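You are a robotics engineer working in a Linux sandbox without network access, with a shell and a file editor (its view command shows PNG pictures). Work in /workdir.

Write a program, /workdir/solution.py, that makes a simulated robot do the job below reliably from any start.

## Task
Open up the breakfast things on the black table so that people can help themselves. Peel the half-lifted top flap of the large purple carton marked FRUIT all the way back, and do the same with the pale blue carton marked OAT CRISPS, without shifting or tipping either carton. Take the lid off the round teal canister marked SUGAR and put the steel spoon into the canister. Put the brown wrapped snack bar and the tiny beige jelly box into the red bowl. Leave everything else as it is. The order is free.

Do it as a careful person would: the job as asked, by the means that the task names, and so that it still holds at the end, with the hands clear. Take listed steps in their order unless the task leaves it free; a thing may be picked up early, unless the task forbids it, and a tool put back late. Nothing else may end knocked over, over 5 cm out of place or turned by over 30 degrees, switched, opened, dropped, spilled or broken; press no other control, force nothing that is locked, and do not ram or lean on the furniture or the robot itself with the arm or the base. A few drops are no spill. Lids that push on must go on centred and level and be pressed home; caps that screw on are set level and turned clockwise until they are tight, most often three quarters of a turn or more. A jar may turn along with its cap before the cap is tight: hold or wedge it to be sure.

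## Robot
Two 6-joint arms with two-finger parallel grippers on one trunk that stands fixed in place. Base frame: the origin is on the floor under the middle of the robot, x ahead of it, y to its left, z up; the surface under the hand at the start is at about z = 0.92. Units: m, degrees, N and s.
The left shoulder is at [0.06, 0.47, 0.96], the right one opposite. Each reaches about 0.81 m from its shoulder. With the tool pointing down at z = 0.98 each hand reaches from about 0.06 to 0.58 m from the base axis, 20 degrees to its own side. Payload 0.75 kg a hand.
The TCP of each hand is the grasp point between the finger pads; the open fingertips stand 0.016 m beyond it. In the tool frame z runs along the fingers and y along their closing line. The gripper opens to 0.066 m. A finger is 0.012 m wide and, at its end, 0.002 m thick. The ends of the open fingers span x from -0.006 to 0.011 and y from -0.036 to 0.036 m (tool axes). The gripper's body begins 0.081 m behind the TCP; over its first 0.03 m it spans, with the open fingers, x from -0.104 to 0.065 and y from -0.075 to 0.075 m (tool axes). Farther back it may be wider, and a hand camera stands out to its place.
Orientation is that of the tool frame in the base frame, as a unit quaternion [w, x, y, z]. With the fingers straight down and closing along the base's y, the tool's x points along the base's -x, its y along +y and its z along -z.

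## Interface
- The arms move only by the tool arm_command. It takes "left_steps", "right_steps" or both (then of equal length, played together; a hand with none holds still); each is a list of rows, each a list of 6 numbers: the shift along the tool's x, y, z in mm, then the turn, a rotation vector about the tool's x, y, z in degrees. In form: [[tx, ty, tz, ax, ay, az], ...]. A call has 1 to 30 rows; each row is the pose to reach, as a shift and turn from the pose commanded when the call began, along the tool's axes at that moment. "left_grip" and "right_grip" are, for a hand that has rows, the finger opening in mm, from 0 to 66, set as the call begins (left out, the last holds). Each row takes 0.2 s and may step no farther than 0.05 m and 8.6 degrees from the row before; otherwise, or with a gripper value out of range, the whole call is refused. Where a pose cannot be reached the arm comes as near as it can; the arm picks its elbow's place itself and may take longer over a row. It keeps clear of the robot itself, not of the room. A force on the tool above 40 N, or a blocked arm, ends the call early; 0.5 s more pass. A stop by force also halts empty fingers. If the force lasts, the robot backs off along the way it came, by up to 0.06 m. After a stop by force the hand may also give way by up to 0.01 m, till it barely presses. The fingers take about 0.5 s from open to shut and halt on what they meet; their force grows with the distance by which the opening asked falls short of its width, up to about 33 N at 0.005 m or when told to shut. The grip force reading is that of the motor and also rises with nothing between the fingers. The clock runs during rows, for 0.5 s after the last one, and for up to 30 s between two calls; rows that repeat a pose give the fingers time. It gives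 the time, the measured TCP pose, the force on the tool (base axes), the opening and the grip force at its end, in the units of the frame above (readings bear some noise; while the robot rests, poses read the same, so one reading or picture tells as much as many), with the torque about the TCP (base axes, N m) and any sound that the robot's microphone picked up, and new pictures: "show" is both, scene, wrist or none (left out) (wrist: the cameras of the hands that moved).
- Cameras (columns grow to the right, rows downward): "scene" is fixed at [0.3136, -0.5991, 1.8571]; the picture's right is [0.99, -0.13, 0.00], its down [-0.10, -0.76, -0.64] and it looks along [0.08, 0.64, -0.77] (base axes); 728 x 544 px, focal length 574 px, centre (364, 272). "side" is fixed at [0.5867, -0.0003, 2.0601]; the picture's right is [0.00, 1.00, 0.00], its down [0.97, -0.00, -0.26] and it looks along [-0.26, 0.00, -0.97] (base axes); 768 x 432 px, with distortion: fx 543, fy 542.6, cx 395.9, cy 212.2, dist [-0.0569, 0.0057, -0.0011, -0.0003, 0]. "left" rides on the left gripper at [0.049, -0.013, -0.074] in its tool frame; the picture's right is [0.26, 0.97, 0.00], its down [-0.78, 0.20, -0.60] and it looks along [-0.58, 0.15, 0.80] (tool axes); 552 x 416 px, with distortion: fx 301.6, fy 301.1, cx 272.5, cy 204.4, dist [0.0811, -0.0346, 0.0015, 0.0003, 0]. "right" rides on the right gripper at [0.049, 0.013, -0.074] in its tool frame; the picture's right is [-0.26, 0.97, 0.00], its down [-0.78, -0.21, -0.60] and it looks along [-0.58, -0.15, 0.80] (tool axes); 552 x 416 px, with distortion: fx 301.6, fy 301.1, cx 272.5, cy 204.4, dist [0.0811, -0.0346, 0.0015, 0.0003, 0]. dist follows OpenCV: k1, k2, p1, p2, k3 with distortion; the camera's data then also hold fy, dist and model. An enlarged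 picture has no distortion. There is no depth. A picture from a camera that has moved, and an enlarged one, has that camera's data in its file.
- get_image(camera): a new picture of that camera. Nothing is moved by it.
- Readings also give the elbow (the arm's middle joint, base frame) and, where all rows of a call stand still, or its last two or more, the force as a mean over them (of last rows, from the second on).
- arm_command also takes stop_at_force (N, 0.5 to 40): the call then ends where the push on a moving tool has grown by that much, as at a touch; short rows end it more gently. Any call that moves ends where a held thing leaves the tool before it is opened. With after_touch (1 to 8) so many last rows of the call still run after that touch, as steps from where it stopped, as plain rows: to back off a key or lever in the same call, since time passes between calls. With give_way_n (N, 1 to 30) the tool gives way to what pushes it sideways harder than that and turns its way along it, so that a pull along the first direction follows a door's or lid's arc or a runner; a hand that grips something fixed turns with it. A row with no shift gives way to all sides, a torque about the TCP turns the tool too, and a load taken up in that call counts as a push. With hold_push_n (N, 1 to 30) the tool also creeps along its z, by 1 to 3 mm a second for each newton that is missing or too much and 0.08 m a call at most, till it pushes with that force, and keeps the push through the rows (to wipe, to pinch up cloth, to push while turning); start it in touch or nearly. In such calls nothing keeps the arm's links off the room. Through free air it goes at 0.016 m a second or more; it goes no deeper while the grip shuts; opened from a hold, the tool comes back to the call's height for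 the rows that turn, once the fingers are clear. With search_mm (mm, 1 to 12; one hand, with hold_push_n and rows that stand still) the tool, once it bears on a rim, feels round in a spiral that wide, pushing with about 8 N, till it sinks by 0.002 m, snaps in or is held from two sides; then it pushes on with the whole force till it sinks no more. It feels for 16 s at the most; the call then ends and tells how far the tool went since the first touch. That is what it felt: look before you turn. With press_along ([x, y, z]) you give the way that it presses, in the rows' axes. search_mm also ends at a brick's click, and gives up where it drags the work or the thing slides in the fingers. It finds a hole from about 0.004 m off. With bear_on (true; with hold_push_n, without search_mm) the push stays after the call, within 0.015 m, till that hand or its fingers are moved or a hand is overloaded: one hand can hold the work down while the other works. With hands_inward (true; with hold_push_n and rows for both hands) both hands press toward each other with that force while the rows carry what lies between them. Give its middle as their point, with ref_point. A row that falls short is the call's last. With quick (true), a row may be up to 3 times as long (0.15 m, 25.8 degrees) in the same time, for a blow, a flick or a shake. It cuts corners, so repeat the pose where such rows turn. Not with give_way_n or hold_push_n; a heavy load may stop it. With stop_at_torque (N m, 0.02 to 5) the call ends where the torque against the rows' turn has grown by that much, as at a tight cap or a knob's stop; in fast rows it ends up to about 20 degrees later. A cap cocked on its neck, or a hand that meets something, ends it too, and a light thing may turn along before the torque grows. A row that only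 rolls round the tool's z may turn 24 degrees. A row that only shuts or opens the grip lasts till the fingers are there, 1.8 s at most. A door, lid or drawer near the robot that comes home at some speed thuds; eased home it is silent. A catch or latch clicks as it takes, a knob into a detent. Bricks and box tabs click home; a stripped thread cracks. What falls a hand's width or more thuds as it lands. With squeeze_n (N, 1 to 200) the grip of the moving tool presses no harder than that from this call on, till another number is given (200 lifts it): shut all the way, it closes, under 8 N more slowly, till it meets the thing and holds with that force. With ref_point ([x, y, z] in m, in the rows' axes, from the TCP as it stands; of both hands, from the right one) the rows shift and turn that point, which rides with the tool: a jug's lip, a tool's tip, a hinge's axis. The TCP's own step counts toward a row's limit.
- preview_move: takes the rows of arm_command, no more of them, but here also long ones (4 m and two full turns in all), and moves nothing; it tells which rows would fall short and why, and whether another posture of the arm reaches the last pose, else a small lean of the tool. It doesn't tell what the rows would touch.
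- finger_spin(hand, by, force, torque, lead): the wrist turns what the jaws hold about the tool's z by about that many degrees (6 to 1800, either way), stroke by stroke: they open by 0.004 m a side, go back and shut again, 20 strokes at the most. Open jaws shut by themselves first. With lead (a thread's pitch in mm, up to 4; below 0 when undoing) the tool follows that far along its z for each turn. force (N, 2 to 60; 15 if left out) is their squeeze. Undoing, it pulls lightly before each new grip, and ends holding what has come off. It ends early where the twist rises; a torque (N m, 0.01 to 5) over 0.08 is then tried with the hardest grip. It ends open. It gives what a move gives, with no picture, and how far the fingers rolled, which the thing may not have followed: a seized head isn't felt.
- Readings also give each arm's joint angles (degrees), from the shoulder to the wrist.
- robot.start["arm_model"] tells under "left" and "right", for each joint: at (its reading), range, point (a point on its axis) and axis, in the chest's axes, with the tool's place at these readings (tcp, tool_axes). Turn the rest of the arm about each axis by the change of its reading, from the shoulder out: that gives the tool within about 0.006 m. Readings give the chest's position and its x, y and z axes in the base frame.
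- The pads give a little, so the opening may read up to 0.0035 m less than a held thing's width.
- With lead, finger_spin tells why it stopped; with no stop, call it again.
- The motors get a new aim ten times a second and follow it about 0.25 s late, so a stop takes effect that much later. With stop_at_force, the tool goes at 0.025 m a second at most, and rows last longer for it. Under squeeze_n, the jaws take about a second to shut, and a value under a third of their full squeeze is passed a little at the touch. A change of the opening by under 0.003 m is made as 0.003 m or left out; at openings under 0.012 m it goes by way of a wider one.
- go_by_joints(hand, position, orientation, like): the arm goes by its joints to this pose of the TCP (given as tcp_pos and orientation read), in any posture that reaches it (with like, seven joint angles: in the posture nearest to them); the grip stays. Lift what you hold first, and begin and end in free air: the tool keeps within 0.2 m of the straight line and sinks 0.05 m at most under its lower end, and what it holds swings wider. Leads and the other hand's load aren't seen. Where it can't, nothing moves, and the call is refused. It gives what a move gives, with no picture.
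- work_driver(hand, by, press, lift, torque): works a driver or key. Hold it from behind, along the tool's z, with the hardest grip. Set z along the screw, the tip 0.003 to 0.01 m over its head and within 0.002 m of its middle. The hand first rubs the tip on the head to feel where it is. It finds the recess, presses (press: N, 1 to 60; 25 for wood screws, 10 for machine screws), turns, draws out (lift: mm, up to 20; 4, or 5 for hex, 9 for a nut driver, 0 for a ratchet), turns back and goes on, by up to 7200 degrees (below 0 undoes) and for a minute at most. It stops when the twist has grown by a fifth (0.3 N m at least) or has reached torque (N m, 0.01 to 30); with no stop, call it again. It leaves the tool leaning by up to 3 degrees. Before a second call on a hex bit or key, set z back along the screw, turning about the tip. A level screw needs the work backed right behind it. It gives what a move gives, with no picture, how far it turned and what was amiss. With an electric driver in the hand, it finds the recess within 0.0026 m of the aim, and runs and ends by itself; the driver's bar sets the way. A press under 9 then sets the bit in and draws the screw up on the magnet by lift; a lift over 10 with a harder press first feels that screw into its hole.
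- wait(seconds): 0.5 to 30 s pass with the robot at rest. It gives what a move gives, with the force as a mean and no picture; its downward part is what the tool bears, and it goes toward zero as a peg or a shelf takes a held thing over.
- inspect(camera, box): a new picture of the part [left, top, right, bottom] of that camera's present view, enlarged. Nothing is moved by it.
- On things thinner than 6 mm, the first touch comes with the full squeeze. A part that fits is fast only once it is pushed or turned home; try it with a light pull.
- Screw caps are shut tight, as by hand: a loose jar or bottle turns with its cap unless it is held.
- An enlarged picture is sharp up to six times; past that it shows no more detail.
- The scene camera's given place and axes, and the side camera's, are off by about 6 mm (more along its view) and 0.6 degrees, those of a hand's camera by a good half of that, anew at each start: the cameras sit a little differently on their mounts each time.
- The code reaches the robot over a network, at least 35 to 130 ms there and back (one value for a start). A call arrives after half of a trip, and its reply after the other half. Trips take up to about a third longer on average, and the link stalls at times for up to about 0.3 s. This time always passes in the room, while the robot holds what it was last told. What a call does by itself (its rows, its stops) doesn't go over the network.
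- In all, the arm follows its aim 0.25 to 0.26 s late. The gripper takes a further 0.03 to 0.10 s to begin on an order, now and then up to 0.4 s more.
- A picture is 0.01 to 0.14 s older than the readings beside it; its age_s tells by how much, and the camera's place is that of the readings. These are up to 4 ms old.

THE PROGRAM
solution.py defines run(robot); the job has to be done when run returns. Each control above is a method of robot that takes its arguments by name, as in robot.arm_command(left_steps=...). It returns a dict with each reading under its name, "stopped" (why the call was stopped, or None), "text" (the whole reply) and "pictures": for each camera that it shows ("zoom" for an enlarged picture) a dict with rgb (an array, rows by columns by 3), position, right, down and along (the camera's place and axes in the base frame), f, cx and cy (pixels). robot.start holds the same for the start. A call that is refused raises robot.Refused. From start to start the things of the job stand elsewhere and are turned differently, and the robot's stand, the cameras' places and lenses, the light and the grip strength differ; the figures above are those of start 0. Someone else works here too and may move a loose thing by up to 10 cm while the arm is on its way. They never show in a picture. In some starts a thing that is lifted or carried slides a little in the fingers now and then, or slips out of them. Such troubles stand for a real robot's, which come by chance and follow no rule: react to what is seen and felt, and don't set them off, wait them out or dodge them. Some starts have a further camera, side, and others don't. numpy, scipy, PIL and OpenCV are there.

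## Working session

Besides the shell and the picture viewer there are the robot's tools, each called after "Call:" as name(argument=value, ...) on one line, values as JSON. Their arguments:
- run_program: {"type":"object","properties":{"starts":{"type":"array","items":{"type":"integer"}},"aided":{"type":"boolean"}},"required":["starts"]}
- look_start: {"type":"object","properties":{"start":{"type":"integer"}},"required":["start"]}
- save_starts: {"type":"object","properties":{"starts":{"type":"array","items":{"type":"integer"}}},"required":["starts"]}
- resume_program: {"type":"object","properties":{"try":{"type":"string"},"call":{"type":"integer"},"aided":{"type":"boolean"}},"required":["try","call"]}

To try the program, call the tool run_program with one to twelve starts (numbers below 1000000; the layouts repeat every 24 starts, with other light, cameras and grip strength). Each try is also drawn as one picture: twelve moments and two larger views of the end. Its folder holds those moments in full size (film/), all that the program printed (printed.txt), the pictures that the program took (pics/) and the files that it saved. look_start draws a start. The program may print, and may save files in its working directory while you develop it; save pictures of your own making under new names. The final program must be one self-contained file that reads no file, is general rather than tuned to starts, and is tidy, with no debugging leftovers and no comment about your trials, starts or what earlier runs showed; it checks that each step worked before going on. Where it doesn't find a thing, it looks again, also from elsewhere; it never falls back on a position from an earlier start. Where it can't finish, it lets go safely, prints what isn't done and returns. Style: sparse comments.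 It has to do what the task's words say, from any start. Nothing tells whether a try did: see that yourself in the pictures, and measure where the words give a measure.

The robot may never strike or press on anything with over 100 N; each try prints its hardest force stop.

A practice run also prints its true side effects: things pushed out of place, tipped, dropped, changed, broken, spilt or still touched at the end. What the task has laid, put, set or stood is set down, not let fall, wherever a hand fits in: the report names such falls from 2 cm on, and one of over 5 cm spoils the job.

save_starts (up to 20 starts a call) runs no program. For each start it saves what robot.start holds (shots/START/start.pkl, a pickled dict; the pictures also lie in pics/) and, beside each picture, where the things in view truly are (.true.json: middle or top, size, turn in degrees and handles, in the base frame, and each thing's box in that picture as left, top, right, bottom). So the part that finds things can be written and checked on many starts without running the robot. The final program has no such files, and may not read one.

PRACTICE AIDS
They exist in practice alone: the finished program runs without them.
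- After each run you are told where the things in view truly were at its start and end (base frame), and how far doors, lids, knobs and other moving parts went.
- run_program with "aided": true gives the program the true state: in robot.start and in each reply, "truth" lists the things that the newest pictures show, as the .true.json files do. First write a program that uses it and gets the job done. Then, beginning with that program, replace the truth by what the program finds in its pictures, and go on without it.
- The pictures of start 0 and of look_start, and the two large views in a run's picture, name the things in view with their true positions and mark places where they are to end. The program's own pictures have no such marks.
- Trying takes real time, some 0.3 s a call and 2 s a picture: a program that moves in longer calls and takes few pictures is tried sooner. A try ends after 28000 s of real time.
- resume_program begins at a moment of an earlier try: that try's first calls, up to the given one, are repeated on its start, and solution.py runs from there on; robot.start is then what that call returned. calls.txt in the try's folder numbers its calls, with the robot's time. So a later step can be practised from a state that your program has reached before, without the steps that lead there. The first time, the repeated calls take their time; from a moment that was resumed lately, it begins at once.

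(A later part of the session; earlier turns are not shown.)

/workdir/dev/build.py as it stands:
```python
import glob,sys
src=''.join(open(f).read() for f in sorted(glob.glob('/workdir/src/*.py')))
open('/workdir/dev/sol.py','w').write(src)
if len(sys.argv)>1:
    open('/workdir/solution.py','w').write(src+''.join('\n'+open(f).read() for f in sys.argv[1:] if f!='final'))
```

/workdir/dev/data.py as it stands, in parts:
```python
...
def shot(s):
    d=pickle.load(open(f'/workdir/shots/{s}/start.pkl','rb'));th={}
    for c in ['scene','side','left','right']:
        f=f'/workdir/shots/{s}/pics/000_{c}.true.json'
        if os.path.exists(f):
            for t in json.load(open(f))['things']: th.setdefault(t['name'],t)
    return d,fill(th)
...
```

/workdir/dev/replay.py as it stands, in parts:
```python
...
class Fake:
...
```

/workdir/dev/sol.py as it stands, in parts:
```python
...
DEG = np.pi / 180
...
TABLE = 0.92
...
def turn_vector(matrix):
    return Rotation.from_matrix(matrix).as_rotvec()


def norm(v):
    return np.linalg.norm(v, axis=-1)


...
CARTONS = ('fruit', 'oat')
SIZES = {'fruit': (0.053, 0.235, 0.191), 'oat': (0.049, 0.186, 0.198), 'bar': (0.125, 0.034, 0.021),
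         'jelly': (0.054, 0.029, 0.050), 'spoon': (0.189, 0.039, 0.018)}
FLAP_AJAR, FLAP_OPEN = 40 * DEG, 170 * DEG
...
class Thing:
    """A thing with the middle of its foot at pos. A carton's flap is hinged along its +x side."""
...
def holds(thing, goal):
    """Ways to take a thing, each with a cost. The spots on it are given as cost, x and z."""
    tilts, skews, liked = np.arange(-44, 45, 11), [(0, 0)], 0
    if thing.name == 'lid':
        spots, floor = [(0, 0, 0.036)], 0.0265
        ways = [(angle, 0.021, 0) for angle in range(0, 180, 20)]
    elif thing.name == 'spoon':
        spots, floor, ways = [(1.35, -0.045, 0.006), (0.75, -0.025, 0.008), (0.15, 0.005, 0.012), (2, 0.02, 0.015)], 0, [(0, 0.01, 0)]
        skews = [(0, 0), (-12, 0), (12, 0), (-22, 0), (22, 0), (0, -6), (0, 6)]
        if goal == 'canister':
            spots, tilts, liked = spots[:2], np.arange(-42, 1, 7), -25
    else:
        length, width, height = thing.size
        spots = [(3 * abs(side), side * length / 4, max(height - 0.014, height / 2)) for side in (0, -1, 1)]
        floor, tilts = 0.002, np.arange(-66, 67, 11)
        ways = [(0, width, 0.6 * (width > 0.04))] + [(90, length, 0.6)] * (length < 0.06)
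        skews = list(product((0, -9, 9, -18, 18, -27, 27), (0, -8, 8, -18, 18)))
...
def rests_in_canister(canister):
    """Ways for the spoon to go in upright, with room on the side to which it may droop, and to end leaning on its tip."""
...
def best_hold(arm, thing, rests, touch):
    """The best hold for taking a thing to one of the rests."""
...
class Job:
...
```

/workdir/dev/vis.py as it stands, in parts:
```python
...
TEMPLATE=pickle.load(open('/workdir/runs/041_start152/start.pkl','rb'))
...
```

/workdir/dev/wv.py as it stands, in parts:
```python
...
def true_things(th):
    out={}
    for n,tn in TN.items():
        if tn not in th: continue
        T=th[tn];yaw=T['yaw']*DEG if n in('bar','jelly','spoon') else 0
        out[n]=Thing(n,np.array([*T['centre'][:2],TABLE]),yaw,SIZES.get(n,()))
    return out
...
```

```bash
cd /workdir && cat src/f_arm.py; cat dev/dry.py; cat dev/t_twist.py
```

```text
class Setback(Exception):
    """A step did not go as planned and has to be begun again."""


class Impasse(Setback):
    """A step cannot be done as things stand."""


class FixedCamera:
    spread = np.r_[[0.6 * DEG] * 3, [0.008] * 3]
    drift = np.zeros(6)

    def __init__(self, name):
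        self.name, self.error = name, np.zeros(6)

    def reading(self, view):
        return view.origin, view.axes

    def place(self, reading, error):
        return reading[0] + error[3:], reading[1] @ turn(error[:3]).T


class Arm:
    """An arm with its camera. Its error is six joint offsets, a shift of the hand, and a turn and a shift of the lens."""
    spread = np.r_[np.array([1, 0.5, 0.5, 3, 2, 2.5]) * DEG, 0.003, 0.004, 0.003, [0.35 * DEG] * 3, [0.0008] * 3]
    drift = np.r_[np.array([0.05, 0.05, 0.07, 0.1, 0.1, 0.1]) * DEG, [0.0004] * 3, np.zeros(6)]

    def __init__(self, robot, name, things):
        start = robot.start
        self.robot, self.name, self.things = robot, name, things
        self.shoulder = np.add(start['chest position'], start['arm_model'][name]['point'][1])
        self.side = np.sign(self.shoulder[1])
        self.error, self.load, self.clutter = np.zeros(15), None, np.zeros((0, 2))
        self.note(start)
        self.home, self.aim, self.bias = self.read, self.read, np.zeros(6)
        pos, axes = forward(self.shoulder, self.read)[:2]
        view = View(start['pictures'][name])
        self.lens, self.lens_axes = (view.origin - pos) @ axes, view.axes @ axes
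        view.origin, view.axes = self.lens, self.lens_axes
        for side in (-1, 1):
            view.hidden |= view.region(finger(WIDE, side), 0.003)
        self.window = view

    def note(self, reply):
        w, *xyz = reply[f'{self.name}_orientation']
        self.read = inverse(self.shoulder, np.array(reply[f'{self.name}_tcp_pos']), Rotation.from_quat([*xyz, w]).as_matrix())
        self.opening, self.push = reply[f'{self.name}_opening'], reply[f'{self.name}_force'][2]

    def base(self, error=None):
        error = self.error if error is None else error
        return error[6:9] + forward(self.shoulder, self.home)[0] - forward(0, self.home + error[:6])[0]

    @property
    def joints(self):
        return self.read + self.error[:6]

    @property
    def pose(self):
        return forward(self.base(), self.joints)[:2]

    def reading(self, view):
        axes = view.axes.T @ self.lens_axes
        return inverse(self.shoulder, view.origin - axes @ self.lens, axes)

    def place(self, reading, error):
        pos, axes = forward(self.base(error), reading + error[:6])[:2]
        axes = axes @ turn(error[9:12])
        return pos + axes @ (self.lens + error[12:]), self.lens_axes @ axes.T

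    def find_lens(self, views):
        """Find where the camera sits on the hand from the edges of the open fingers."""
        view, lines = self.window, []
        for side in (-1, 1):
            corners = finger(WIDE, side, (0, 0.032, 0.045))
            lines += [np.linspace(corners[a], corners[b], 14)[1:-1] for a, b in ((8, 0), (0, 2), (3, 7))]
        points = np.vstack(lines)
        along = np.repeat([np.subtract(*view.project(line[[0, -1]])) for line in lines], 12, axis=0)
        across = along[:, ::-1] * [1, -1] / norm(along)[:, None]
        for step, blur in ((0.0015, 2.5), (0.0002, 0.7)):
            softs = [cv2.GaussianBlur(each.tone, (0, 0), blur) for each in views]
            shifts = self.error[12:] + step * np.array(list(product(range(-7, 8), repeat=3)))
            near, far = (view.project(points - shifts[:, None]) + side * across * (blur + 0.5) for side in (-1, 1))
            slopes = [norm(view.sample(soft, near) - view.sample(soft, far)) for soft in softs]
            self.error[12:] = shifts[np.sqrt(slopes).sum((0, 2)).argmax()]

    def balls(self, q, hand=None, base=None):
        """Centres and radii of balls that fill the arm, its hand and its load."""
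        hand = self.hand() if hand is None else hand
        base = self.base() if base is None else base
        pos, axes, elbow, wrist = forward(base, q)
        share = np.arange(1, 9)[:, None] / 8
        links = np.vstack([base + share * (elbow - base), elbow + share * (wrist - elbow)])
        return np.vstack([hand[:, :3] @ axes.T + pos, links]), np.r_[hand[:, 3], np.full(len(links), 0.04)]

    def hand(self):
        load = [] if self.load is None else [np.c_[self.load, np.zeros(len(self.load))]]
        return np.vstack([hand_balls(self.opening), *load])

    def solve(self, pos, axes):
        """Joint angles for this pose, or None if it is out of reach."""
        q = inverse(self.base(), pos, axes)
        read = q - self.error[:6]
        return q if ((read > JOINT_RANGE[0]) & (read < JOINT_RANGE[1])).all() else None

    def gaps(self, path, hand=None, touch=()):
        """The least gap at each posture of a path. Fingers and load may touch the things named, or the table."""
        hand, base = self.hand() if hand is None else hand, self.base()
        points, radii = (np.array(part) for part in zip(*(self.balls(q, hand, base) for q in path)))
        near, least = points[..., 2] < TABLE + 0.36, np.ones(radii.shape)
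        points, radii = points[near], radii[near]
        x, y, z = points.T
        gaps = {name: thing.gap(points) for name, thing in self.things.items()}
        gaps.update(table=np.where(x > 0.2, z - TABLE, 1), clutter=np.maximum(y - WORK_AREA[0, 1], z - TABLE - 0.17))
        least[near] = np.min([np.where((radii > 0) | (name not in touch), gap - radii, 1) for name, gap in gaps.items()], axis=0)
        return least.min(1, initial=0.08)

    def clearance(self, path, hand=None, touch=()):
        return -1.0 if any(q is None for q in path) else self.gaps(path, hand, touch).min()

    def room(self, poses, hand=None, touch=()):
        return self.clearance([self.solve(*pose) for pose in poses], hand, touch)

    def dip(self, pos, axes):
        """How far the gripper's body comes down into the height of a low thing, over cluttered parts of the table."""
        centres = BODY[:, :3] @ axes.T + pos
        dips = [(TABLE + 0.037 + radius - centre[2], centre[:2], radius) for centre, radius in zip(centres, BODY[:, 3])]
        return max((dip for dip, centre, radius in dips if dip > 0 and (norm(self.clutter - centre) < radius).any()), default=0)

    def sight(self, pos, axes, points, skip):
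        """The share of the points that the camera would see from this pose, past the open fingers and the things."""
        local = (points - pos) @ axes
        seen = (self.window.sample(self.window.hidden, self.window.project(local), 1)[0] < 0.5) & (self.window.depth(local) > 0.05)
        rays = np.linspace(points, pos + axes @ self.lens, 16)[1:].reshape(-1, 3)
        for name, thing in self.things.items():
            if name not in skip:
                seen &= (thing.gap(rays) > 0.004).reshape(15, -1).all(0)
        return seen.mean()

    def vantage(self, points, choices, skip=(), ranges=(0.22, 0.29, 0.36)):
        """The posture with the best view of the points, among choices of tool axes that are given with a cost."""
        middle, options = (points.min(0) + points.max(0)) / 2, []
        for (cost, axes), distance, slant in product(choices, ranges, (0.25, 0.45)):
            pos = middle - axes @ (self.lens + distance * np.array([-slant, 0.1 * self.side, 1]) / np.hypot(1, slant))
            q = self.solve(pos, axes)
            if q is not None:
                options.append((cost + distance + 0.03 * norm(q - self.joints), (pos, axes)))
        pose, _ = cheapest(options, lambda pose: 2 - 2 * self.sight(*pose, points, skip) if self.room([pose]) > 0.03 else np.inf)
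        if pose is None:
            raise Setback(f'no place to look from for the {self.name} arm')
        return self.solve(*pose)

    def bearing(self, point):
        return np.arctan2(*(point - self.shoulder)[1::-1])

    def lag(self, way):
        """How far the command must lead each joint to turn it this way. The shoulder's friction grows with its load."""
        pos, _, elbow, wrist = forward(0, self.read)
        lever = norm((0.36 * elbow + 0.43 * wrist + 0.21 * pos)[:2])
        return self.bias + (0.17 - np.array([0.3, 0.4 + 5 * lever, 1.05, 0.35, 0.4, 0.3]) * (way < 0)) * DEG

    def play(self, path, rest=1, grip=None, **options):
        """One call through these joint angles, after rows that take up the joints' play. Returns why it was stopped."""
        start, way = self.read, path[-1] - self.joints
        lead = np.clip(self.aim - start, self.lag(-1) - 0.4 * DEG, self.lag(1) + 0.4 * DEG)
        lead = np.where(abs(way) > 0.25 * DEG, self.lag(way), lead)
        aims = [*np.linspace(self.aim, start + lead, int(abs(start + lead - self.aim).max() / (1.5 * DEG) + 1.6))[1:],
                *(q - self.error[:6] + lead for q in path)]
        pos0, axes0 = forward(0, self.aim)[:2]
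        rows = [np.r_[(pos - pos0) @ axes0 * 1000, turn_vector(axes0.T @ axes) / DEG].tolist()
                for pos, axes, *_ in (forward(0, aim) for aim in aims)]
        options[f'{self.name}_steps'] = rows + rows[-1:] * rest
        if grip is not None:
            options[f'{self.name}_grip'] = float(np.clip(grip, 0, WIDE) * 1000)
        reply = self.robot.arm_command(**options)
        self.note(reply)
        if reply['stopped'] or 'commanded pose' in reply['text'] or abs(aims[-1] - self.read).max() > 10 * DEG:
            self.aim = self.read
        else:
            self.aim, moved = aims[-1], self.read - start
            self.bias += 0.35 * np.clip(self.aim - self.read - self.lag(moved), -DEG, DEG) * (abs(moved) > 0.3 * DEG)
        return reply['stopped']

    def move(self, path, **options):
        stopped = self.play(path, **options)
        if stopped:
            raise Setback(f'the {self.name} arm {stopped}')

    def sweep(self, between, stride, **options):
        """Follow between(share), which leads from the present joint angles to the goal, in rows of a safe length."""
        for _ in range(8):
            way = between()
            poses = [forward(0, way(share)) for share in np.linspace(0, 1, 25)]
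            rows = int(24 * max(max(norm(a[0] - b[0]) / stride, norm(turn_vector(a[1].T @ b[1])) / (6.8 * DEG))
                                for a, b in zip(poses, poses[1:]))) + 1
            self.move([way(k / rows) for k in range(1, min(rows, 17) + 1)], **options)
            if rows <= 17:
                return

    def swing(self, goal, **options):
        def between():
            start = self.joints
            return lambda share: start + share * (goal - start)
        self.sweep(between, 0.045 if self.load is None else 0.03, **options)

    def line(self, goal, goal_axes=None, stride=0.025, **options):
        goal_axes = self.pose[1] if goal_axes is None else goal_axes

        def between():
            (pos, axes), base = self.pose, self.base()
            spin = turn_vector(goal_axes @ axes.T)
            return lambda share: inverse(base, pos + share * (goal - pos), turn(share * spin) @ axes)
        if min(between()(share)[4] for share in np.linspace(0.1, 1, 10)) < 6 * DEG:
            raise Setback(f'the {self.name} wrist would pass its dead point')
        self.sweep(between, stride, **options)

    def glide(self, start, end, step, lag=1.0):
        """Go from pose to pose in short calls, which make up for the joints' lag. Returns the way left if held back."""
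        length = norm(end[0] - start[0])
        along = (end[0] - start[0]) / max(length, 1e-9)
        for pose in poses_between(start, end, int(length / step) + 1)[1:]:
            before = self.pose[0]
            self.line(*pose, stride=step * 0.6)
            if (pose[0] - self.pose[0]) @ along > lag and (self.pose[0] - before) @ along < 0.0012:
                return norm(end[0] - self.pose[0])
        return 0.0

    def settle(self, pose, within):
        target = pose[0]
        for _ in range(3):
            if norm(self.pose[0] - pose[0]) > within:
                self.line(target, pose[1])
                target = target + (pose[0] - self.pose[0]) * 0.6

    def sink(self, height):
        """Go on down to this height of the TCP, unless the fingers land on something first."""
        for step in (0.001, 0.003, 0.003):
            pos = self.pose[0]
            if pos[2] < height + 0.001:
                return
            self.line(np.r_[pos[:2], height - step])
            if (step > 0.001 or self.push > 10.5) and self.pose[0][2] > pos[2] - 0.0005:
                return

    def nod(self, drop):
        """Lower the fingers by the wrist alone, which has the least play."""
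        pos, axes = self.pose
        side = np.cross(UP, axes[:, 2])
        nodded = turn(side / norm(side) ** 2 * drop / HAND) @ axes
        self.move([inverse(self.base(), pos + HAND * (nodded - axes)[:, 2], nodded)])

    def grip(self, opening, force=200):
        """Set the fingers. A thing that shifts between them may end the call, so it is repeated."""
        for _ in range(3):
            if not self.play([self.joints], rest=4, grip=opening, squeeze_n=force):
                return

    def withdraw(self):
        pos, axes = self.pose
        moves = [(UP - axes[:, 2]) * 0.036, UP * 0.01 - axes[:, 2] * 0.055, UP * 0.06, UP * 0.03]
        ways = [poses_between((pos, axes), (pos + move, axes), 3)[1:] for move in moves]
        gaps = [self.room(way) + self.room(way[-1:]) for way in ways]
        if self.room([(pos, axes)]) < 0.03 and max(gaps) > -1:
            self.line(*ways[np.argmax(gaps)][-1], stride=0.012)

    def raised(self, q):
        """Some postures above and beside this one."""
        pos, axes = forward(self.base(), q)[:2]
        lifts = [(0, 0.06), (0, 0.13), (0.06, 0.06), (0.07, 0.16), (0.14, 0.12), (0.14, 0.24)]
        back = (self.shoulder - pos) * [1, 1, 0] / norm((self.shoulder - pos)[:2])
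        found = [self.solve(pos + back * away + UP * rise, axes) for away, rise in lifts]
        found += [self.solve(*forward(self.base(), q + np.array([aside, -12, 0, 0, 0, 0]) * DEG)[:2]) for aside in (-10, 0, 10)]
        return [each for each in found if each is not None]

    def route(self, goal):
        """The postures on a short way to the goal that keeps well clear of the things."""
        start, hand = self.joints, hand_balls(WIDE) if self.load is None else self.hand()
        high = [(start + goal) / 2 * [1, 0, 0, 0, 1, 1] + [0, lean, bend, 0, 0, 0] for lean, bend in ((-0.3, 1.2), (-0.1, 0.8))]
        routes = [[start, *first, *middle, *last, goal] for first in [[]] + [[q] for q in self.raised(start)]
                  for middle in [[]] + [[q] for q in high] for last in [[]] + [[q] for q in self.raised(goal)]]
        ends, legs = self.gaps([start, goal], hand), {}

        def narrowness(a, b):
            key = a.tobytes() + b.tobytes()
            if key not in legs:
                length = norm((b - a) * JOINT_SCALE)
                gaps = self.gaps(np.linspace(a, b, int(length / 0.09) + 3), hand)
                least = min(0.012, *ends[[a is start, b is goal]], 1) - 0.006
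                legs[key] = np.inf if gaps.min() < least else 4 * length * np.mean(np.maximum(0, (0.04 - gaps) / 0.018) ** 3)
            return legs[key]

        route, _ = cheapest([((0.1 + norm(np.diff(route, axis=0) * JOINT_SCALE)).sum(), route) for route in routes],
                            lambda route: sum(map(narrowness, route, route[1:])))
        if route is None:
            raise Setback(f'no clear way for the {self.name} arm')
        return route[1:]

    def travel(self, goal):
        """Go to a posture around the things. An empty hand opens on the way."""
        if goal is None:
            raise Setback(f'a pose is out of reach of the {self.name} arm')
        for q in self.route(goal):
            self.swing(q, grip=WIDE if self.load is None else None)
"""kinematic stand-in: python3 dev/dry.py LAYOUT... runs solution.py with perception stubbed by the truth"""
import sys,os,runpy,tempfile,time,types;sys.path.insert(0,'/workdir/dev')
import numpy as np
from data import shot
from scipy.spatial.transform import Rotation
class Dry:
    class Refused(Exception): pass
    def __init__(s,st,G):
        s.start=st;s.G=G;s.r={k:v for k,v in st.items()};s.n=0;s.pinching=0;s.rows=0;s.pics=0;s.width=lambda h,g:g if g else .02
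    def get_image(s,camera): s.pics+=1;return dict(pictures={camera:s.start['pictures'][camera]})
    def arm_command(s,**kw):
        s.n+=1;r=dict(s.r,stopped=None,text='')
        for h in('left','right'):
            if h+'_steps' not in kw: continue
            rows=np.array(kw[h+'_steps']);assert 1<=len(rows)<=30,len(rows);s.rows+=len(rows)
            P=np.vstack([[0,0,0],rows[:,:3]]);Q=Rotation.from_rotvec(np.vstack([[0,0,0],rows[:,3:]]),degrees=True)
            assert np.linalg.norm(np.diff(P,axis=0),axis=1).max()<=50 and np.degrees((Q[:-1].inv()*Q[1:]).magnitude()).max()<=8.6,'row too long'
            w,*v=r[h+'_orientation'];R=Rotation.from_quat([*v,w]);r[h+'_tcp_pos']=r[h+'_tcp_pos']+R.apply(P[-1])/1000
            q=(R*Q[-1]).as_quat();r[h+'_orientation']=[q[3],*q[:3]]
            if h+'_grip' in kw: r[h+'_opening']=s.width(h,kw[h+'_grip']/1000);r[h+'_grasp_force']=5*(kw[h+'_grip']<26 or (kw[h+'_grip']<52 and s.pinching))
        s.r=r;return r
def fake_clutter(G,b):
    from scipy import ndimage
    P=G['table_grid'](.01,.15);x,y=P[...,0]-b[0],P[...,1]-b[1]
    return P,.01+ndimage.gaussian_filter(1.9*((x<-.33)|(y>.08))+1.2*((abs(x)<.065)&(abs(y)<.03))+.3*((abs(x+.11)<.01)&(y>0)),.7)
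def load(s,path='/workdir/solution.py'):
    m=types.ModuleType('sol_');sys.modules['sol_']=m;exec(compile(open(path).read(),path,'exec'),m.__dict__);G=m.__dict__
    import wv
    st,th=shot(s);T={n:G['Thing'](**vars(t)) for n,t in wv.true_things(th).items()}
    for m_ in os.environ.get('MOVE','').split():
        n_,x_,y_,a_=m_.split(',');T[n_].pos[:2]=float(x_),float(y_);T[n_].yaw=float(a_)*np.pi/180
    def study(W,views,names,*a,**k):
        for n in names:
            if n not in W.things and n in T: W.put(T[n])
        return [n for n in names if n in W.things]
    G['World'].study=study;G['World'].shows_handle=lambda *a:True;G['Arm'].find_lens=lambda *a:None
    clutter=lambda W,views:fake_clutter(G,th['camera power brick']['centre'])
    G['World'].clutter=clutter
    R=Dry(st,G);G['Arm'].lag=lambda a,way:np.zeros(6)
    return G,R,T
def one(s):
    import io,contextlib,traceback
    G,R,T=load(s);t0=time.time();f=io.StringIO()
    with contextlib.redirect_stdout(f):
        try: G['run'](R)
        except Exception: print(traceback.format_exc()[-700:])
    return 'L%d calls %d rows %d pics %d t%.0f %s'%(s,R.n,R.rows,R.pics,time.time()-t0,f.getvalue().strip())
if __name__=='__main__':
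    os.chdir(tempfile.mkdtemp())
    from multiprocessing import Pool
    for o in Pool(2).imap(one,[int(a) for a in sys.argv[1:]] or range(24)): print(o,flush=True)
import sys;sys.path.insert(0,'/workdir/dev')
from vis import *
import sol
H=sol.holds
def desc(h):
    if h is None: return '%-34s'%'none'
    rv=turn_vector(h.axes@h.squared.T)/DEG;return '%-34s'%('x%.3f ang%d flip%+d tw%d ln%d'%(h.point[0],np.arccos(h.squared[0,2])/DEG,np.sign(h.squared[0,0]),round(rv[2]),round(norm(rv[:2]))))
def twisted(h): return abs(turn_vector(h.axes@h.squared.T)[2])>8*DEG
for s in range(24):
    r=Fake();r.start=TEMPLATE;J=Job(r);T=true_things(shot(s)[1]);arm=J.arms['left'];th=shot(s)[1]
    for k in CARTONS: T[k]=Thing(k,np.array([th[TN[k]+' flap']['pivot'][0]-SIZES[k][0]/2,th[TN[k]+' flap']['pivot'][1],TABLE]),0,SIZES[k],FLAP_OPEN)
    T['canister'].covered=False;J.things.update(T);sp=T['spoon'];line='%2d '%s
    for extra in(0,1.2,99):
        sol.holds=lambda t,g:[(c+extra*twisted(h),h) for c,h in H(t,g) if extra*twisted(h)<50]
        line+=desc(best_hold(arm,sp,rests_in_canister(T['canister']),('canister',)))
    print(line,'yaw %d'%(sp.yaw/DEG),sp.pos[:2],flush=True)
```

```bash
cd /workdir && python3 dev/build.py && time OMP_NUM_THREADS=1 python3 dev/t_twist.py
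```

```text
 0 x-0.029 ang62 flip-1 tw12 ln0     x-0.045 ang90 flip+1 tw0 ln0      x-0.045 ang90 flip+1 tw0 ln0       yaw 164 [0.34 0.32]
 1 x-0.030 ang54 flip+1 tw0 ln0      x-0.030 ang54 flip+1 tw0 ln0      x-0.030 ang54 flip+1 tw0 ln0       yaw -130 [0.36 0.39]
 2 x-0.030 ang54 flip+1 tw0 ln0      x-0.030 ang54 flip+1 tw0 ln0      x-0.030 ang54 flip+1 tw0 ln0       yaw -91 [0.44 0.36]
 3 x-0.030 ang54 flip+1 tw0 ln0      x-0.030 ang54 flip+1 tw0 ln0      x-0.030 ang54 flip+1 tw0 ln0       yaw 4 [0.4  0.29]
 4 x-0.030 ang54 flip+1 tw0 ln0      x-0.030 ang54 flip+1 tw0 ln0      x-0.030 ang54 flip+1 tw0 ln0       yaw 11 [0.35 0.26]
 5 x-0.027 ang76 flip-1 tw1 ln6      x-0.027 ang76 flip-1 tw1 ln6      x-0.027 ang76 flip-1 tw1 ln6       yaw -171 [0.41 0.19]
 6 x-0.030 ang54 flip+1 tw0 ln0      x-0.030 ang54 flip+1 tw0 ln0      x-0.030 ang54 flip+1 tw0 ln0       yaw -5 [0.4  0.24]
 7 x-0.030 ang47 flip+1 tw-22 ln0    x-0.030 ang47 flip+1 tw-22 ln0    none                               yaw 0 [0.42 0.13]
 8 x-0.027 ang76 flip-1 tw0 ln0      x-0.027 ang76 flip-1 tw0 ln0      x-0.027 ang76 flip-1 tw0 ln0       yaw -179 [0.35 0.14]
 9 x-0.027 ang76 flip-1 tw-12 ln0    x-0.027 ang76 flip-1 tw-12 ln0    none                               yaw 143 [0.41 0.3 ]
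10 x-0.029 ang62 flip-1 tw12 ln0     x-0.027 ang76 flip-1 tw-1 ln6     x-0.027 ang76 flip-1 tw-1 ln6      yaw 158 [0.34 0.28]
11 x-0.030 ang54 flip+1 tw0 ln0      x-0.030 ang54 flip+1 tw0 ln0      x-0.030 ang54 flip+1 tw0 ln0       yaw 24 [0.41 0.17]
12 x-0.030 ang54 flip+1 tw0 ln0      x-0.030 ang54 flip+1 tw0 ln0      x-0.030 ang54 flip+1 tw0 ln0       yaw -115 [0.38 0.32]
13 x-0.027 ang76 flip-1 tw22 ln0     x-0.027 ang76 flip-1 tw1 ln6      x-0.027 ang76 flip-1 tw1 ln6       yaw 86 [0.39 0.25]
14 x-0.029 ang62 flip-1 tw0 ln0      x-0.029 ang62 flip-1 tw0 ln0      x-0.029 ang62 flip-1 tw0 ln0       yaw -40 [0.46 0.19]
15 x-0.027 ang76 flip-1 tw0 ln0      x-0.027 ang76 flip-1 tw0 ln0      x-0.027 ang76 flip-1 tw0 ln0       yaw -170 [0.41 0.29]
16 x-0.028 ang62 flip-1 tw-22 ln0    x-0.029 ang62 flip+1 tw3 ln5      x-0.029 ang62 flip+1 tw3 ln5       yaw 140 [0.34 0.25]
17 x-0.030 ang54 flip+1 tw0 ln0      x-0.030 ang54 flip+1 tw0 ln0      x-0.030 ang54 flip+1 tw0 ln0       yaw 39 [0.4  0.25]
18 x-0.030 ang54 flip+1 tw0 ln0      x-0.030 ang54 flip+1 tw0 ln0      x-0.030 ang54 flip+1 tw0 ln0       yaw -1 [0.35 0.27]
19 x-0.027 ang76 flip-1 tw12 ln0     x-0.046 ang83 flip+1 tw1 ln6      x-0.046 ang83 flip+1 tw1 ln6       yaw 162 [0.45 0.33]
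20 x-0.029 ang62 flip+1 tw0 ln0      x-0.029 ang62 flip+1 tw0 ln0      x-0.029 ang62 flip+1 tw0 ln0       yaw 63 [0.31 0.24]
21 x-0.028 ang69 flip-1 tw12 ln0     x-0.045 ang90 flip+1 tw0 ln0      x-0.045 ang90 flip+1 tw0 ln0       yaw 153 [0.4  0.25]
22 x-0.029 ang54 flip+1 tw-12 ln0    x-0.027 ang76 flip-1 tw0 ln0      x-0.027 ang76 flip-1 tw0 ln0       yaw 46 [0.41 0.27]
23 x-0.029 ang54 flip+1 tw-12 ln0    x-0.030 ang54 flip+1 tw-3 ln5     x-0.030 ang54 flip+1 tw-3 ln5      yaw 23 [0.37 0.17]
real	4m57.948s
user	4m57.798s
sys	0m0.244s
```

```bash
cd /workdir && cat dev/t_turn.py; cat dev/t_swung.py; cat dev/ends.py; ls runs | tail -20
```

```text
import sys;sys.path.insert(0,'/workdir/dev')
from vis import *
C=pickle.load(open('dev/spoonset.pkl','rb'));A=np.arange(-80,81,4)
def load(c):
    after=[]
    for f,cam,o,ax,hid in c['views']:
        v=View(pic(f));v.origin,v.axes=o,ax;v.hidden=np.unpackbits(hid)[:v.hidden.size].reshape(v.shape)>0;after.append(v)
    return [View(pic(f)) for f in c['back']],after
def curves(c,ims=None):
    hold=Hold(**c['hold']);pos,axes=c['pose'];out=[]
    for old,view in zip(*load(c)):
        sharp, soft = (cv2.GaussianBlur(view.tone - old.tone, (0, 0), blur) for blur in (0.8, 2.5))
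        change, shown = np.minimum(2 * norm(sharp - soft), 1), ~(view.hidden | old.hidden);S=np.zeros(len(A))
        at=lambda P,a:pos + (P - hold.point) @ hold.squared @ rot(1, a*DEG) @ axes.T
        for k, angle in enumerate(A):
            scoop = at(SHAPES['scoop'],angle)
            inside, around = view.region(scoop, 0.002), view.region(scoop, 0.02) & ~view.region(scoop, 0.008) & shown
            if inside.any() and around.any(): S[k] = (change[inside & shown] - change[around].mean()).sum() / inside.sum()
        out.append(S)
        if ims is not None:
            cc=view.project(pos);K=2;lo=(cc-100).astype(int)
            for I in(np.uint8(np.dstack([change*255,change*255*shown,change*255*shown+60*~shown]).clip(0,255)),np.uint8(view.rgb)):
                im=cv2.resize(cv2.getRectSubPix(I,(200,200),tuple(map(float,lo+99.5))),(400,400))
                for a,col in((0,(0,255,0)),(A[S.argmax()],(255,0,0))): cv2.polylines(im,[cv2.convexHull(np.int32((view.project(at(SHAPES['scoop'],a))-lo)*K))],True,col,1)
                ims.append(im)
    return np.array(out)
if __name__=='__main__':
    ims=[];lab=[]
    for c in C:
        tag='%s:%d'%(c['run'].replace('_start','/'),c['n'])
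        if sys.argv[1:] and tag not in sys.argv[1:]: continue
        S=curves(c,ims if sys.argv[1:] else None);T=S.sum(0);lab+=[tag]*4
        print(tag,' '.join('%4d %.2f (%.2f)'%(A[s.argmax()],s.max(),s[abs(A)<=12].max()) for s in(*S,T)),'far %.2f'%T[abs(A)>24].max())
    if ims: mont(ims,'view/m.png',4,1,lab)
import sys;sys.path.insert(0,'/workdir/dev')
from vis import *
import sol
def rests2(canister,entries):
    options, tip = [], np.array([SIZES['spoon'][0] / 2, 0, 0.012])
    for spin, side, (entry,lean) in product(np.arange(0, 360, 15), (0, -45, 45, -90, 90, 180), entries):
        upright, away = rot(2, spin * DEG) @ rot(1, np.pi / 2), rot(2, (spin + 180 + side) * DEG)
        tips = canister.pos + UP * 0.165 + upright[:, 2] * 0.02, canister.pos + UP * 0.009 - away[:, 0] * 0.021
        frames = [turn(away[:, 1] * angle * DEG) @ upright for angle in (entry, lean)]
        options.append((abs(side) / 400 + (26 - lean) / 50+(entry-4)/20, [(point - axes @ tip, axes) for point, axes in zip(tips, frames)]))
    return options
for s in range(24):
    r=Fake();r.start=TEMPLATE;J=Job(r);T=true_things(shot(s)[1]);arm=J.arms['left']
    if 'oat' not in T or 'fruit' not in T:
        th=shot(s)[1]
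        for k in CARTONS: T[k]=Thing(k,np.array([th[TN[k]+' flap']['pivot'][0]-SIZES[k][0]/2,th[TN[k]+' flap']['pivot'][1],TABLE]),0,SIZES[k])
    for k in CARTONS: T[k].flap=FLAP_OPEN
    T['canister'].covered=False;J.things.update(T);sp=T['spoon']
    hold=best_hold(arm,sp,rests_in_canister(T['canister']),('canister',))
    if hold is None: print(s,'no direct hold');continue
    J.things.pop('spoon');line='%2d'%s
    for E in([(4,26),(4,18)],[(4,26),(4,18),(22,26),(36,22)]):
        line+='  | '
        for a in(40,24,-24,-36,-48,-60,-72,-80):
            h=replace(hold,squared=hold.squared@rot(1,a*DEG));way,c=best_rest(arm,sp,h,rests2(T['canister'],E),('canister',))
            line+=' --' if way is None else ' %2d'%round(np.arccos(-(way[0][1]@h.squared.T)[2,0])/DEG)
    print(line,' spoon vs tool z %d'%(np.arccos(hold.squared[0,2])/DEG),'x in tool %.1f'%hold.squared[0,0],flush=True)
"""python3 dev/ends.py RUNNO : crop of the last film frame of each try"""
import sys,glob,cv2,numpy as np
ims=[]
for d in sorted(glob.glob('/workdir/runs/%s_start*'%sys.argv[1])):
    im=cv2.imread(sorted(glob.glob(d+'/film/11_*.png'))[0]);h,w=im.shape[:2]
    im=im[int(h*.42):int(h*.95),int(w*.27):int(w*.92)];im=cv2.resize(im,(400,245),interpolation=cv2.INTER_AREA)
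    cv2.putText(im,d.split('start')[1],(4,16),0,.5,(0,255,255),1);ims.append(im)
while len(ims)%3: ims.append(ims[0]*0)
cv2.imwrite('/workdir/view/m.png',np.vstack([np.hstack(ims[i:i+3]) for i in range(0,len(ims),3)]))
039_start139
039_start140
039_start141
039_start142
039_start143
039_start144
040_start145
040_start146
040_start147
040_start148
040_start149
040_start150
040_start151
040_start152
040_start153
040_start154
040_start155
040_start156
041_start152
041_start155
```

```bash
cd /workdir && cat > dev/t_twist2.py <<'E'
import sys;sys.path.insert(0,'/workdir/dev')
from vis import *
import sol,re,inspect
src=inspect.getsource(sol.holds).replace("skews = [(0, 0), (-12, 0), (12, 0), (-22, 0), (22, 0), (0, -6), (0, 6)]","skews = SK")
exec(src,sol.__dict__)
CH=sol.cheapest;last=[0]
def ch(o,e):
    r=CH(o,e);last[0]=r[1];return r
sol.cheapest=ch
def desc(h):
    if h is None: return '%-30s'%'none'
    rv=turn_vector(h.axes@h.squared.T)/DEG;return '%-30s'%('%.2f x%.3f a%d f%+d tw%d ln%d'%(last[0],h.point[0],np.arccos(h.squared[0,2])/DEG,np.sign(h.squared[0,0]),round(rv[2]),round(norm(rv[:2]))))
def one(s):
    r=Fake();r.start=TEMPLATE;J=Job(r);T=true_things(shot(s)[1]);arm=J.arms['left'];th=shot(s)[1]
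    for k in CARTONS: T[k]=Thing(k,np.array([th[TN[k]+' flap']['pivot'][0]-SIZES[k][0]/2,th[TN[k]+' flap']['pivot'][1],TABLE]),0,SIZES[k],FLAP_OPEN)
    T['canister'].covered=False;J.things.update(T);sp=T['spoon'];line='%2d '%s
    for SK in([(12,0),(-12,0),(22,0),(-22,0)],[(0,0),(0,6),(0,-6)],[(0,10),(0,-10)],[(5,6),(5,-6),(-5,6),(-5,-6)]):
        sol.SK=SK
        line+=desc(best_hold(arm,sp,rests_in_canister(T['canister']),('canister',)))
    return line
if __name__=='__main__':
    from multiprocessing import Pool
    for o in Pool(2).imap(one,[0,7,9,10,13,16,19,21,22,23]): print(o,flush=True)
E
time OMP_NUM_THREADS=1 python3 dev/t_twist2.py
```

```text
 0 1.69 x-0.029 a62 f-1 tw12 ln0 2.51 x-0.045 a90 f+1 tw0 ln0  none                          none                          
 7 2.32 x-0.030 a47 f+1 tw-22 ln0none                          none                          none                          
 9 2.16 x-0.027 a76 f-1 tw-12 ln0none                          none                          none                          
10 1.63 x-0.029 a62 f-1 tw12 ln0 1.76 x-0.027 a76 f-1 tw-1 ln6 1.92 x-0.028 a69 f-1 tw-4 ln9 1.74 x-0.029 a62 f-1 tw2 ln5  
13 2.11 x-0.027 a76 f-1 tw22 ln0 2.14 x-0.027 a76 f-1 tw1 ln6  2.18 x-0.027 a76 f-1 tw2 ln10 2.15 x-0.027 a76 f-1 tw6 ln6  
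16 1.88 x-0.028 a62 f-1 tw-22 ln01.93 x-0.029 a62 f+1 tw3 ln5  2.83 x-0.047 a76 f+1 tw2 ln10 2.66 x-0.047 a76 f+1 tw6 ln6  
19 2.30 x-0.027 a76 f-1 tw12 ln0 3.05 x-0.046 a83 f+1 tw1 ln6  none                          3.17 x-0.046 a83 f+1 tw6 ln6  
21 1.75 x-0.028 a69 f-1 tw12 ln0 2.39 x-0.045 a90 f+1 tw0 ln0  none                          2.75 x-0.047 a76 f+1 tw-6 ln6 
22 1.65 x-0.029 a54 f+1 tw-12 ln01.65 x-0.027 a76 f-1 tw0 ln0  1.69 x-0.030 a54 f+1 tw-6 ln8 1.67 x-0.029 a54 f+1 tw-8 ln5 
23 1.52 x-0.029 a54 f+1 tw-12 ln01.55 x-0.030 a54 f+1 tw-3 ln5 1.71 x-0.030 a54 f+1 tw-6 ln8 1.64 x-0.029 a54 f+1 tw-8 ln5 
real	1m6.222s
user	2m9.611s
sys	0m0.197s
```

```bash
cd /workdir && ls runs/040_start154 && cat runs/040_start154/printed.txt && wc -l runs/040_start154/calls.txt && sed -n '1,3p' runs/040_start154/calls.txt | cut -c1-400 && grep -n "squeeze" runs/040_start154/calls.txt | cut -c1-300 | tail -30; ls dev/*.py | tr '\n' ' '; cat dev/rec.py; cat dev/e16.py
```

```text
calls.txt
film
film.png
pics
printed.txt
solution.py
Setback: the spoon has turned in the fingers
Setback: there is no way to put the spoon down
Setback: the spoon has turned in the fingers
Setback: there is no way to put the spoon down
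All done.
497 runs/040_start154/calls.txt
1 4.5 s arm_command
2 4.6 s get_image
3 9.1 s arm_command
dev/build.py dev/chain.py dev/cmds.py dev/data.py dev/dry.py dev/dry_mc.py dev/dry_mv.py dev/e1.py dev/e10.py dev/e11.py dev/e12.py dev/e13.py dev/e14.py dev/e15.py dev/e16.py dev/e17.py dev/e18.py dev/e2.py dev/e3.py dev/e4.py dev/e5.py dev/e6.py dev/e7.py dev/e8.py dev/e9.py dev/ed.py dev/ends.py dev/errmodel.py dev/errmodel2.py dev/errmodel3.py dev/errmodel4.py dev/errmodel5.py dev/final_v1.py dev/final_v2.py dev/final_v3.py dev/final_v4.py dev/fing.py dev/fing2.py dev/flap2.py dev/flapcmp.py dev/flapfit.py dev/flaplog.py dev/flapopt.py dev/flapsim.py dev/held.py dev/ik.py dev/jt.py dev/kin.py dev/lagfit.py dev/lagfit2.py dev/layout.py dev/lensdata.py dev/lib0.py dev/mont.py dev/moves.py dev/ov.py dev/pics.py dev/play.py dev/pnp.py dev/poses.py dev/rec.py dev/rep.py dev/replay.py dev/shape.py dev/shape2.py dev/sol.py dev/survey.py dev/t.py dev/t_a.py dev/t_all.py dev/t_az.py dev/t_b.py dev/t_cams.py dev/t_cast.py dev/t_cl.py dev/t_dense.py dev/t_depth.py dev/t_dip.py dev/t_disc.py dev/t_e.py dev/t_end.py dev/t_est.py dev/t_f.py dev/t_fixed.py dev/t_fl10.py dev/t_fl5.py dev/t_fl6.py dev/t_fl7.py dev/t_fl8.py dev/t_fl9.py dev/t_flap.py dev/t_flapest.py dev/t_flapest2.py dev/t_flapest3.py dev/t_flapest4.py dev/t_free.py dev/t_free2.py dev/t_free3.py dev/t_free4.py dev/t_gain.py dev/t_gain2.py dev/t_gain3.py dev/t_gap.py dev/t_hang.py dev/t_hang2.py dev/t_hang3.py dev/t_hold.py dev/t_jelly.py dev/t_jit.py dev/t_land.py dev/t_lens.py dev/t_lens2.py dev/t_lens3.py dev/t_lens4.py dev/t_lid.py dev/t_lidon.py dev/t_loc.py dev/t_map.py dev/t_margin.py dev/t_marks.py dev/t_mc.py dev/t_mv.py dev/t_mv2.py dev/t_pitch.py dev/t_pivot.py dev/t_plan.py dev/t_push.py dev/t_push2.py dev/t_push3.py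 dev/t_push4.py dev/t_same.py dev/t_shape.py dev/t_shape2.py dev/t_shape3.py dev/t_spoon.py dev/t_spoon2.py dev/t_spoon3.py dev/t_spoon4.py dev/t_spoon5.py dev/t_spoonhold.py dev/t_streak.py dev/t_streak2.py dev/t_streak3.py dev/t_style.py dev/t_survey.py dev/t_swung.py dev/t_tip.py dev/t_turn.py dev/t_turn2.py dev/t_twist.py dev/t_twist2.py dev/t_via.py dev/t_world.py dev/t_z.py dev/tr.py dev/truecam.py dev/truecam2.py dev/v1.py dev/v2.py dev/v3.py dev/v_held.py dev/vis.py dev/vis2.py dev/vis3.py dev/wv.py import pickle,time,copy as _cp
class Rec:
    """dev wrapper: logs calls, truth, and World state before each study"""
    def __init__(s,robot):
        s._r=robot;s.start=robot.start;s.Refused=robot.Refused;s.f=open('dev.txt','w');s.truth={};s.n=0;s.take(robot.start)
    def take(s,r):
        for t in r.get('truth') or []: s.truth[t['name']]=t
    def say(s,*a): print(*a,file=s.f,flush=True)
    def __getattr__(s,m):
        def call(**kw):
            r=getattr(s._r,m)(**kw);s.n+=1;s.take(r);s.last=r
            with open('calls.pkl','ab') as f: pickle.dump((m,kw,{k:v for k,v in r.items() if k not in('pictures',)}),f)
            if m=='get_image': s.pic=r['pictures'][kw['camera']];s.say('#%d pic %s'%(s.n,kw['camera']))
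            elif m=='arm_command':
                h='left' if 'left_steps' in kw else 'right'
                s.say('#%d t%.0f %s rows%d end%s grip%s -> tcp%s F%s op%.4f gf%.0f %s %s'%(s.n,r['time_s'],h[0],len(kw[h+'_steps']),np.round(kw[h+'_steps'][-1],1).tolist(),kw.get(h+'_grip'),np.round(r[h+'_tcp_pos'],4).tolist(),np.round(r[h+'_force']).tolist(),r[h+'_opening'],r[h+'_grasp_force'],r['stopped'] or '',[l for l in r['text'].split('\n') if 'sound' in l or 'heard' in l] or ''))
            return r
        return call
TN={'fruit':'pastry box flap','oat':'oat cereal box flap','canister':'canister','bowl':'bowl','bar':'snack bar','jelly':'jelly box','spoon':'spoon','lid':'lid'}
def _err(R,W,names):
    out=[]
    for n in names:
        t=W.things.get(n);T=R.truth.get(TN[n])
        if t is None or T is None: out.append(n+'?');continue
        if n in CARTONS:
            c=np.array(T['pivot'])-[t.size[0]/2,0,0];out.append('%s %d,%d/%.0f fl%.0f(%.0f) piv%s'%(n,*np.round((t.pos-c)[:2]*1000),t.yaw/DEG,t.flap/DEG,T['now'],T['pivot']))
        else: out.append('%s %d,%d/%.0f'%(n,*np.round((t.pos[:2]-T['centre'][:2])*1000),wrap(t.yaw/DEG-T['yaw'],360 if n=='spoon' else 180) if t.size else 0))
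    return ' | '.join(out)
def _hook():
    snap0,study0,sb0=World.snap,World.study,Setback.__init__
    def snap(W,name):
        v=snap0(W,name);v.raw=(name,{**W.robot.pic},{h:(a.read,a.opening,a.load) for h,a in W.arms.items()});return v
    def study(W,views,names,*a,**k):
        R=W.robot
        state=dict(things={n:vars(t) for n,t in W.things.items()},cov=W.cov,pending=W.pending,aligned=W.aligned,err={n:c.error for n,c in W.cameras.items()},lens={n:c.error[12:] for n,c in W.arms.items()})
        pickle.dump((state,[v.raw for v in views],list(names),R.truth),open('study_%03d.pkl'%R.n,'wb'))
        t0=time.process_time();f=study0(W,views,names,*a,**k)
        R.say('  study%d %s found %s :: %s cpu%.1f'%(R.n,list(names),f,_err(R,W,[n for n in COLOUR if n in names]),time.process_time()-t0));return f
    World.snap,World.study=snap,study
_hook()
def dev(robot):
    R=Rec(robot);pickle.dump(robot.start,open('start.pkl','wb'));return R
def run(robot):
    """dev: lid and spoon only"""
    R=dev(robot);J=Job(R);st=World.spoon_turn
    def tl(): T=R.truth['spoon'];return 't%d'%T.get('tilt',0)
    def s(W,arm,*a):
        r=st(W,arm,*a);print(' turn',round(r/DEG),tl(),arm.opening,R.last.get('left_grasp_force'));return r
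    World.spoon_turn=s
    J.survey();J.attempt('lid');J.attempt('spoon');J.spoon_in or J.attempt('spoon');print(J.spoon_in);J.park(J.arm)
```

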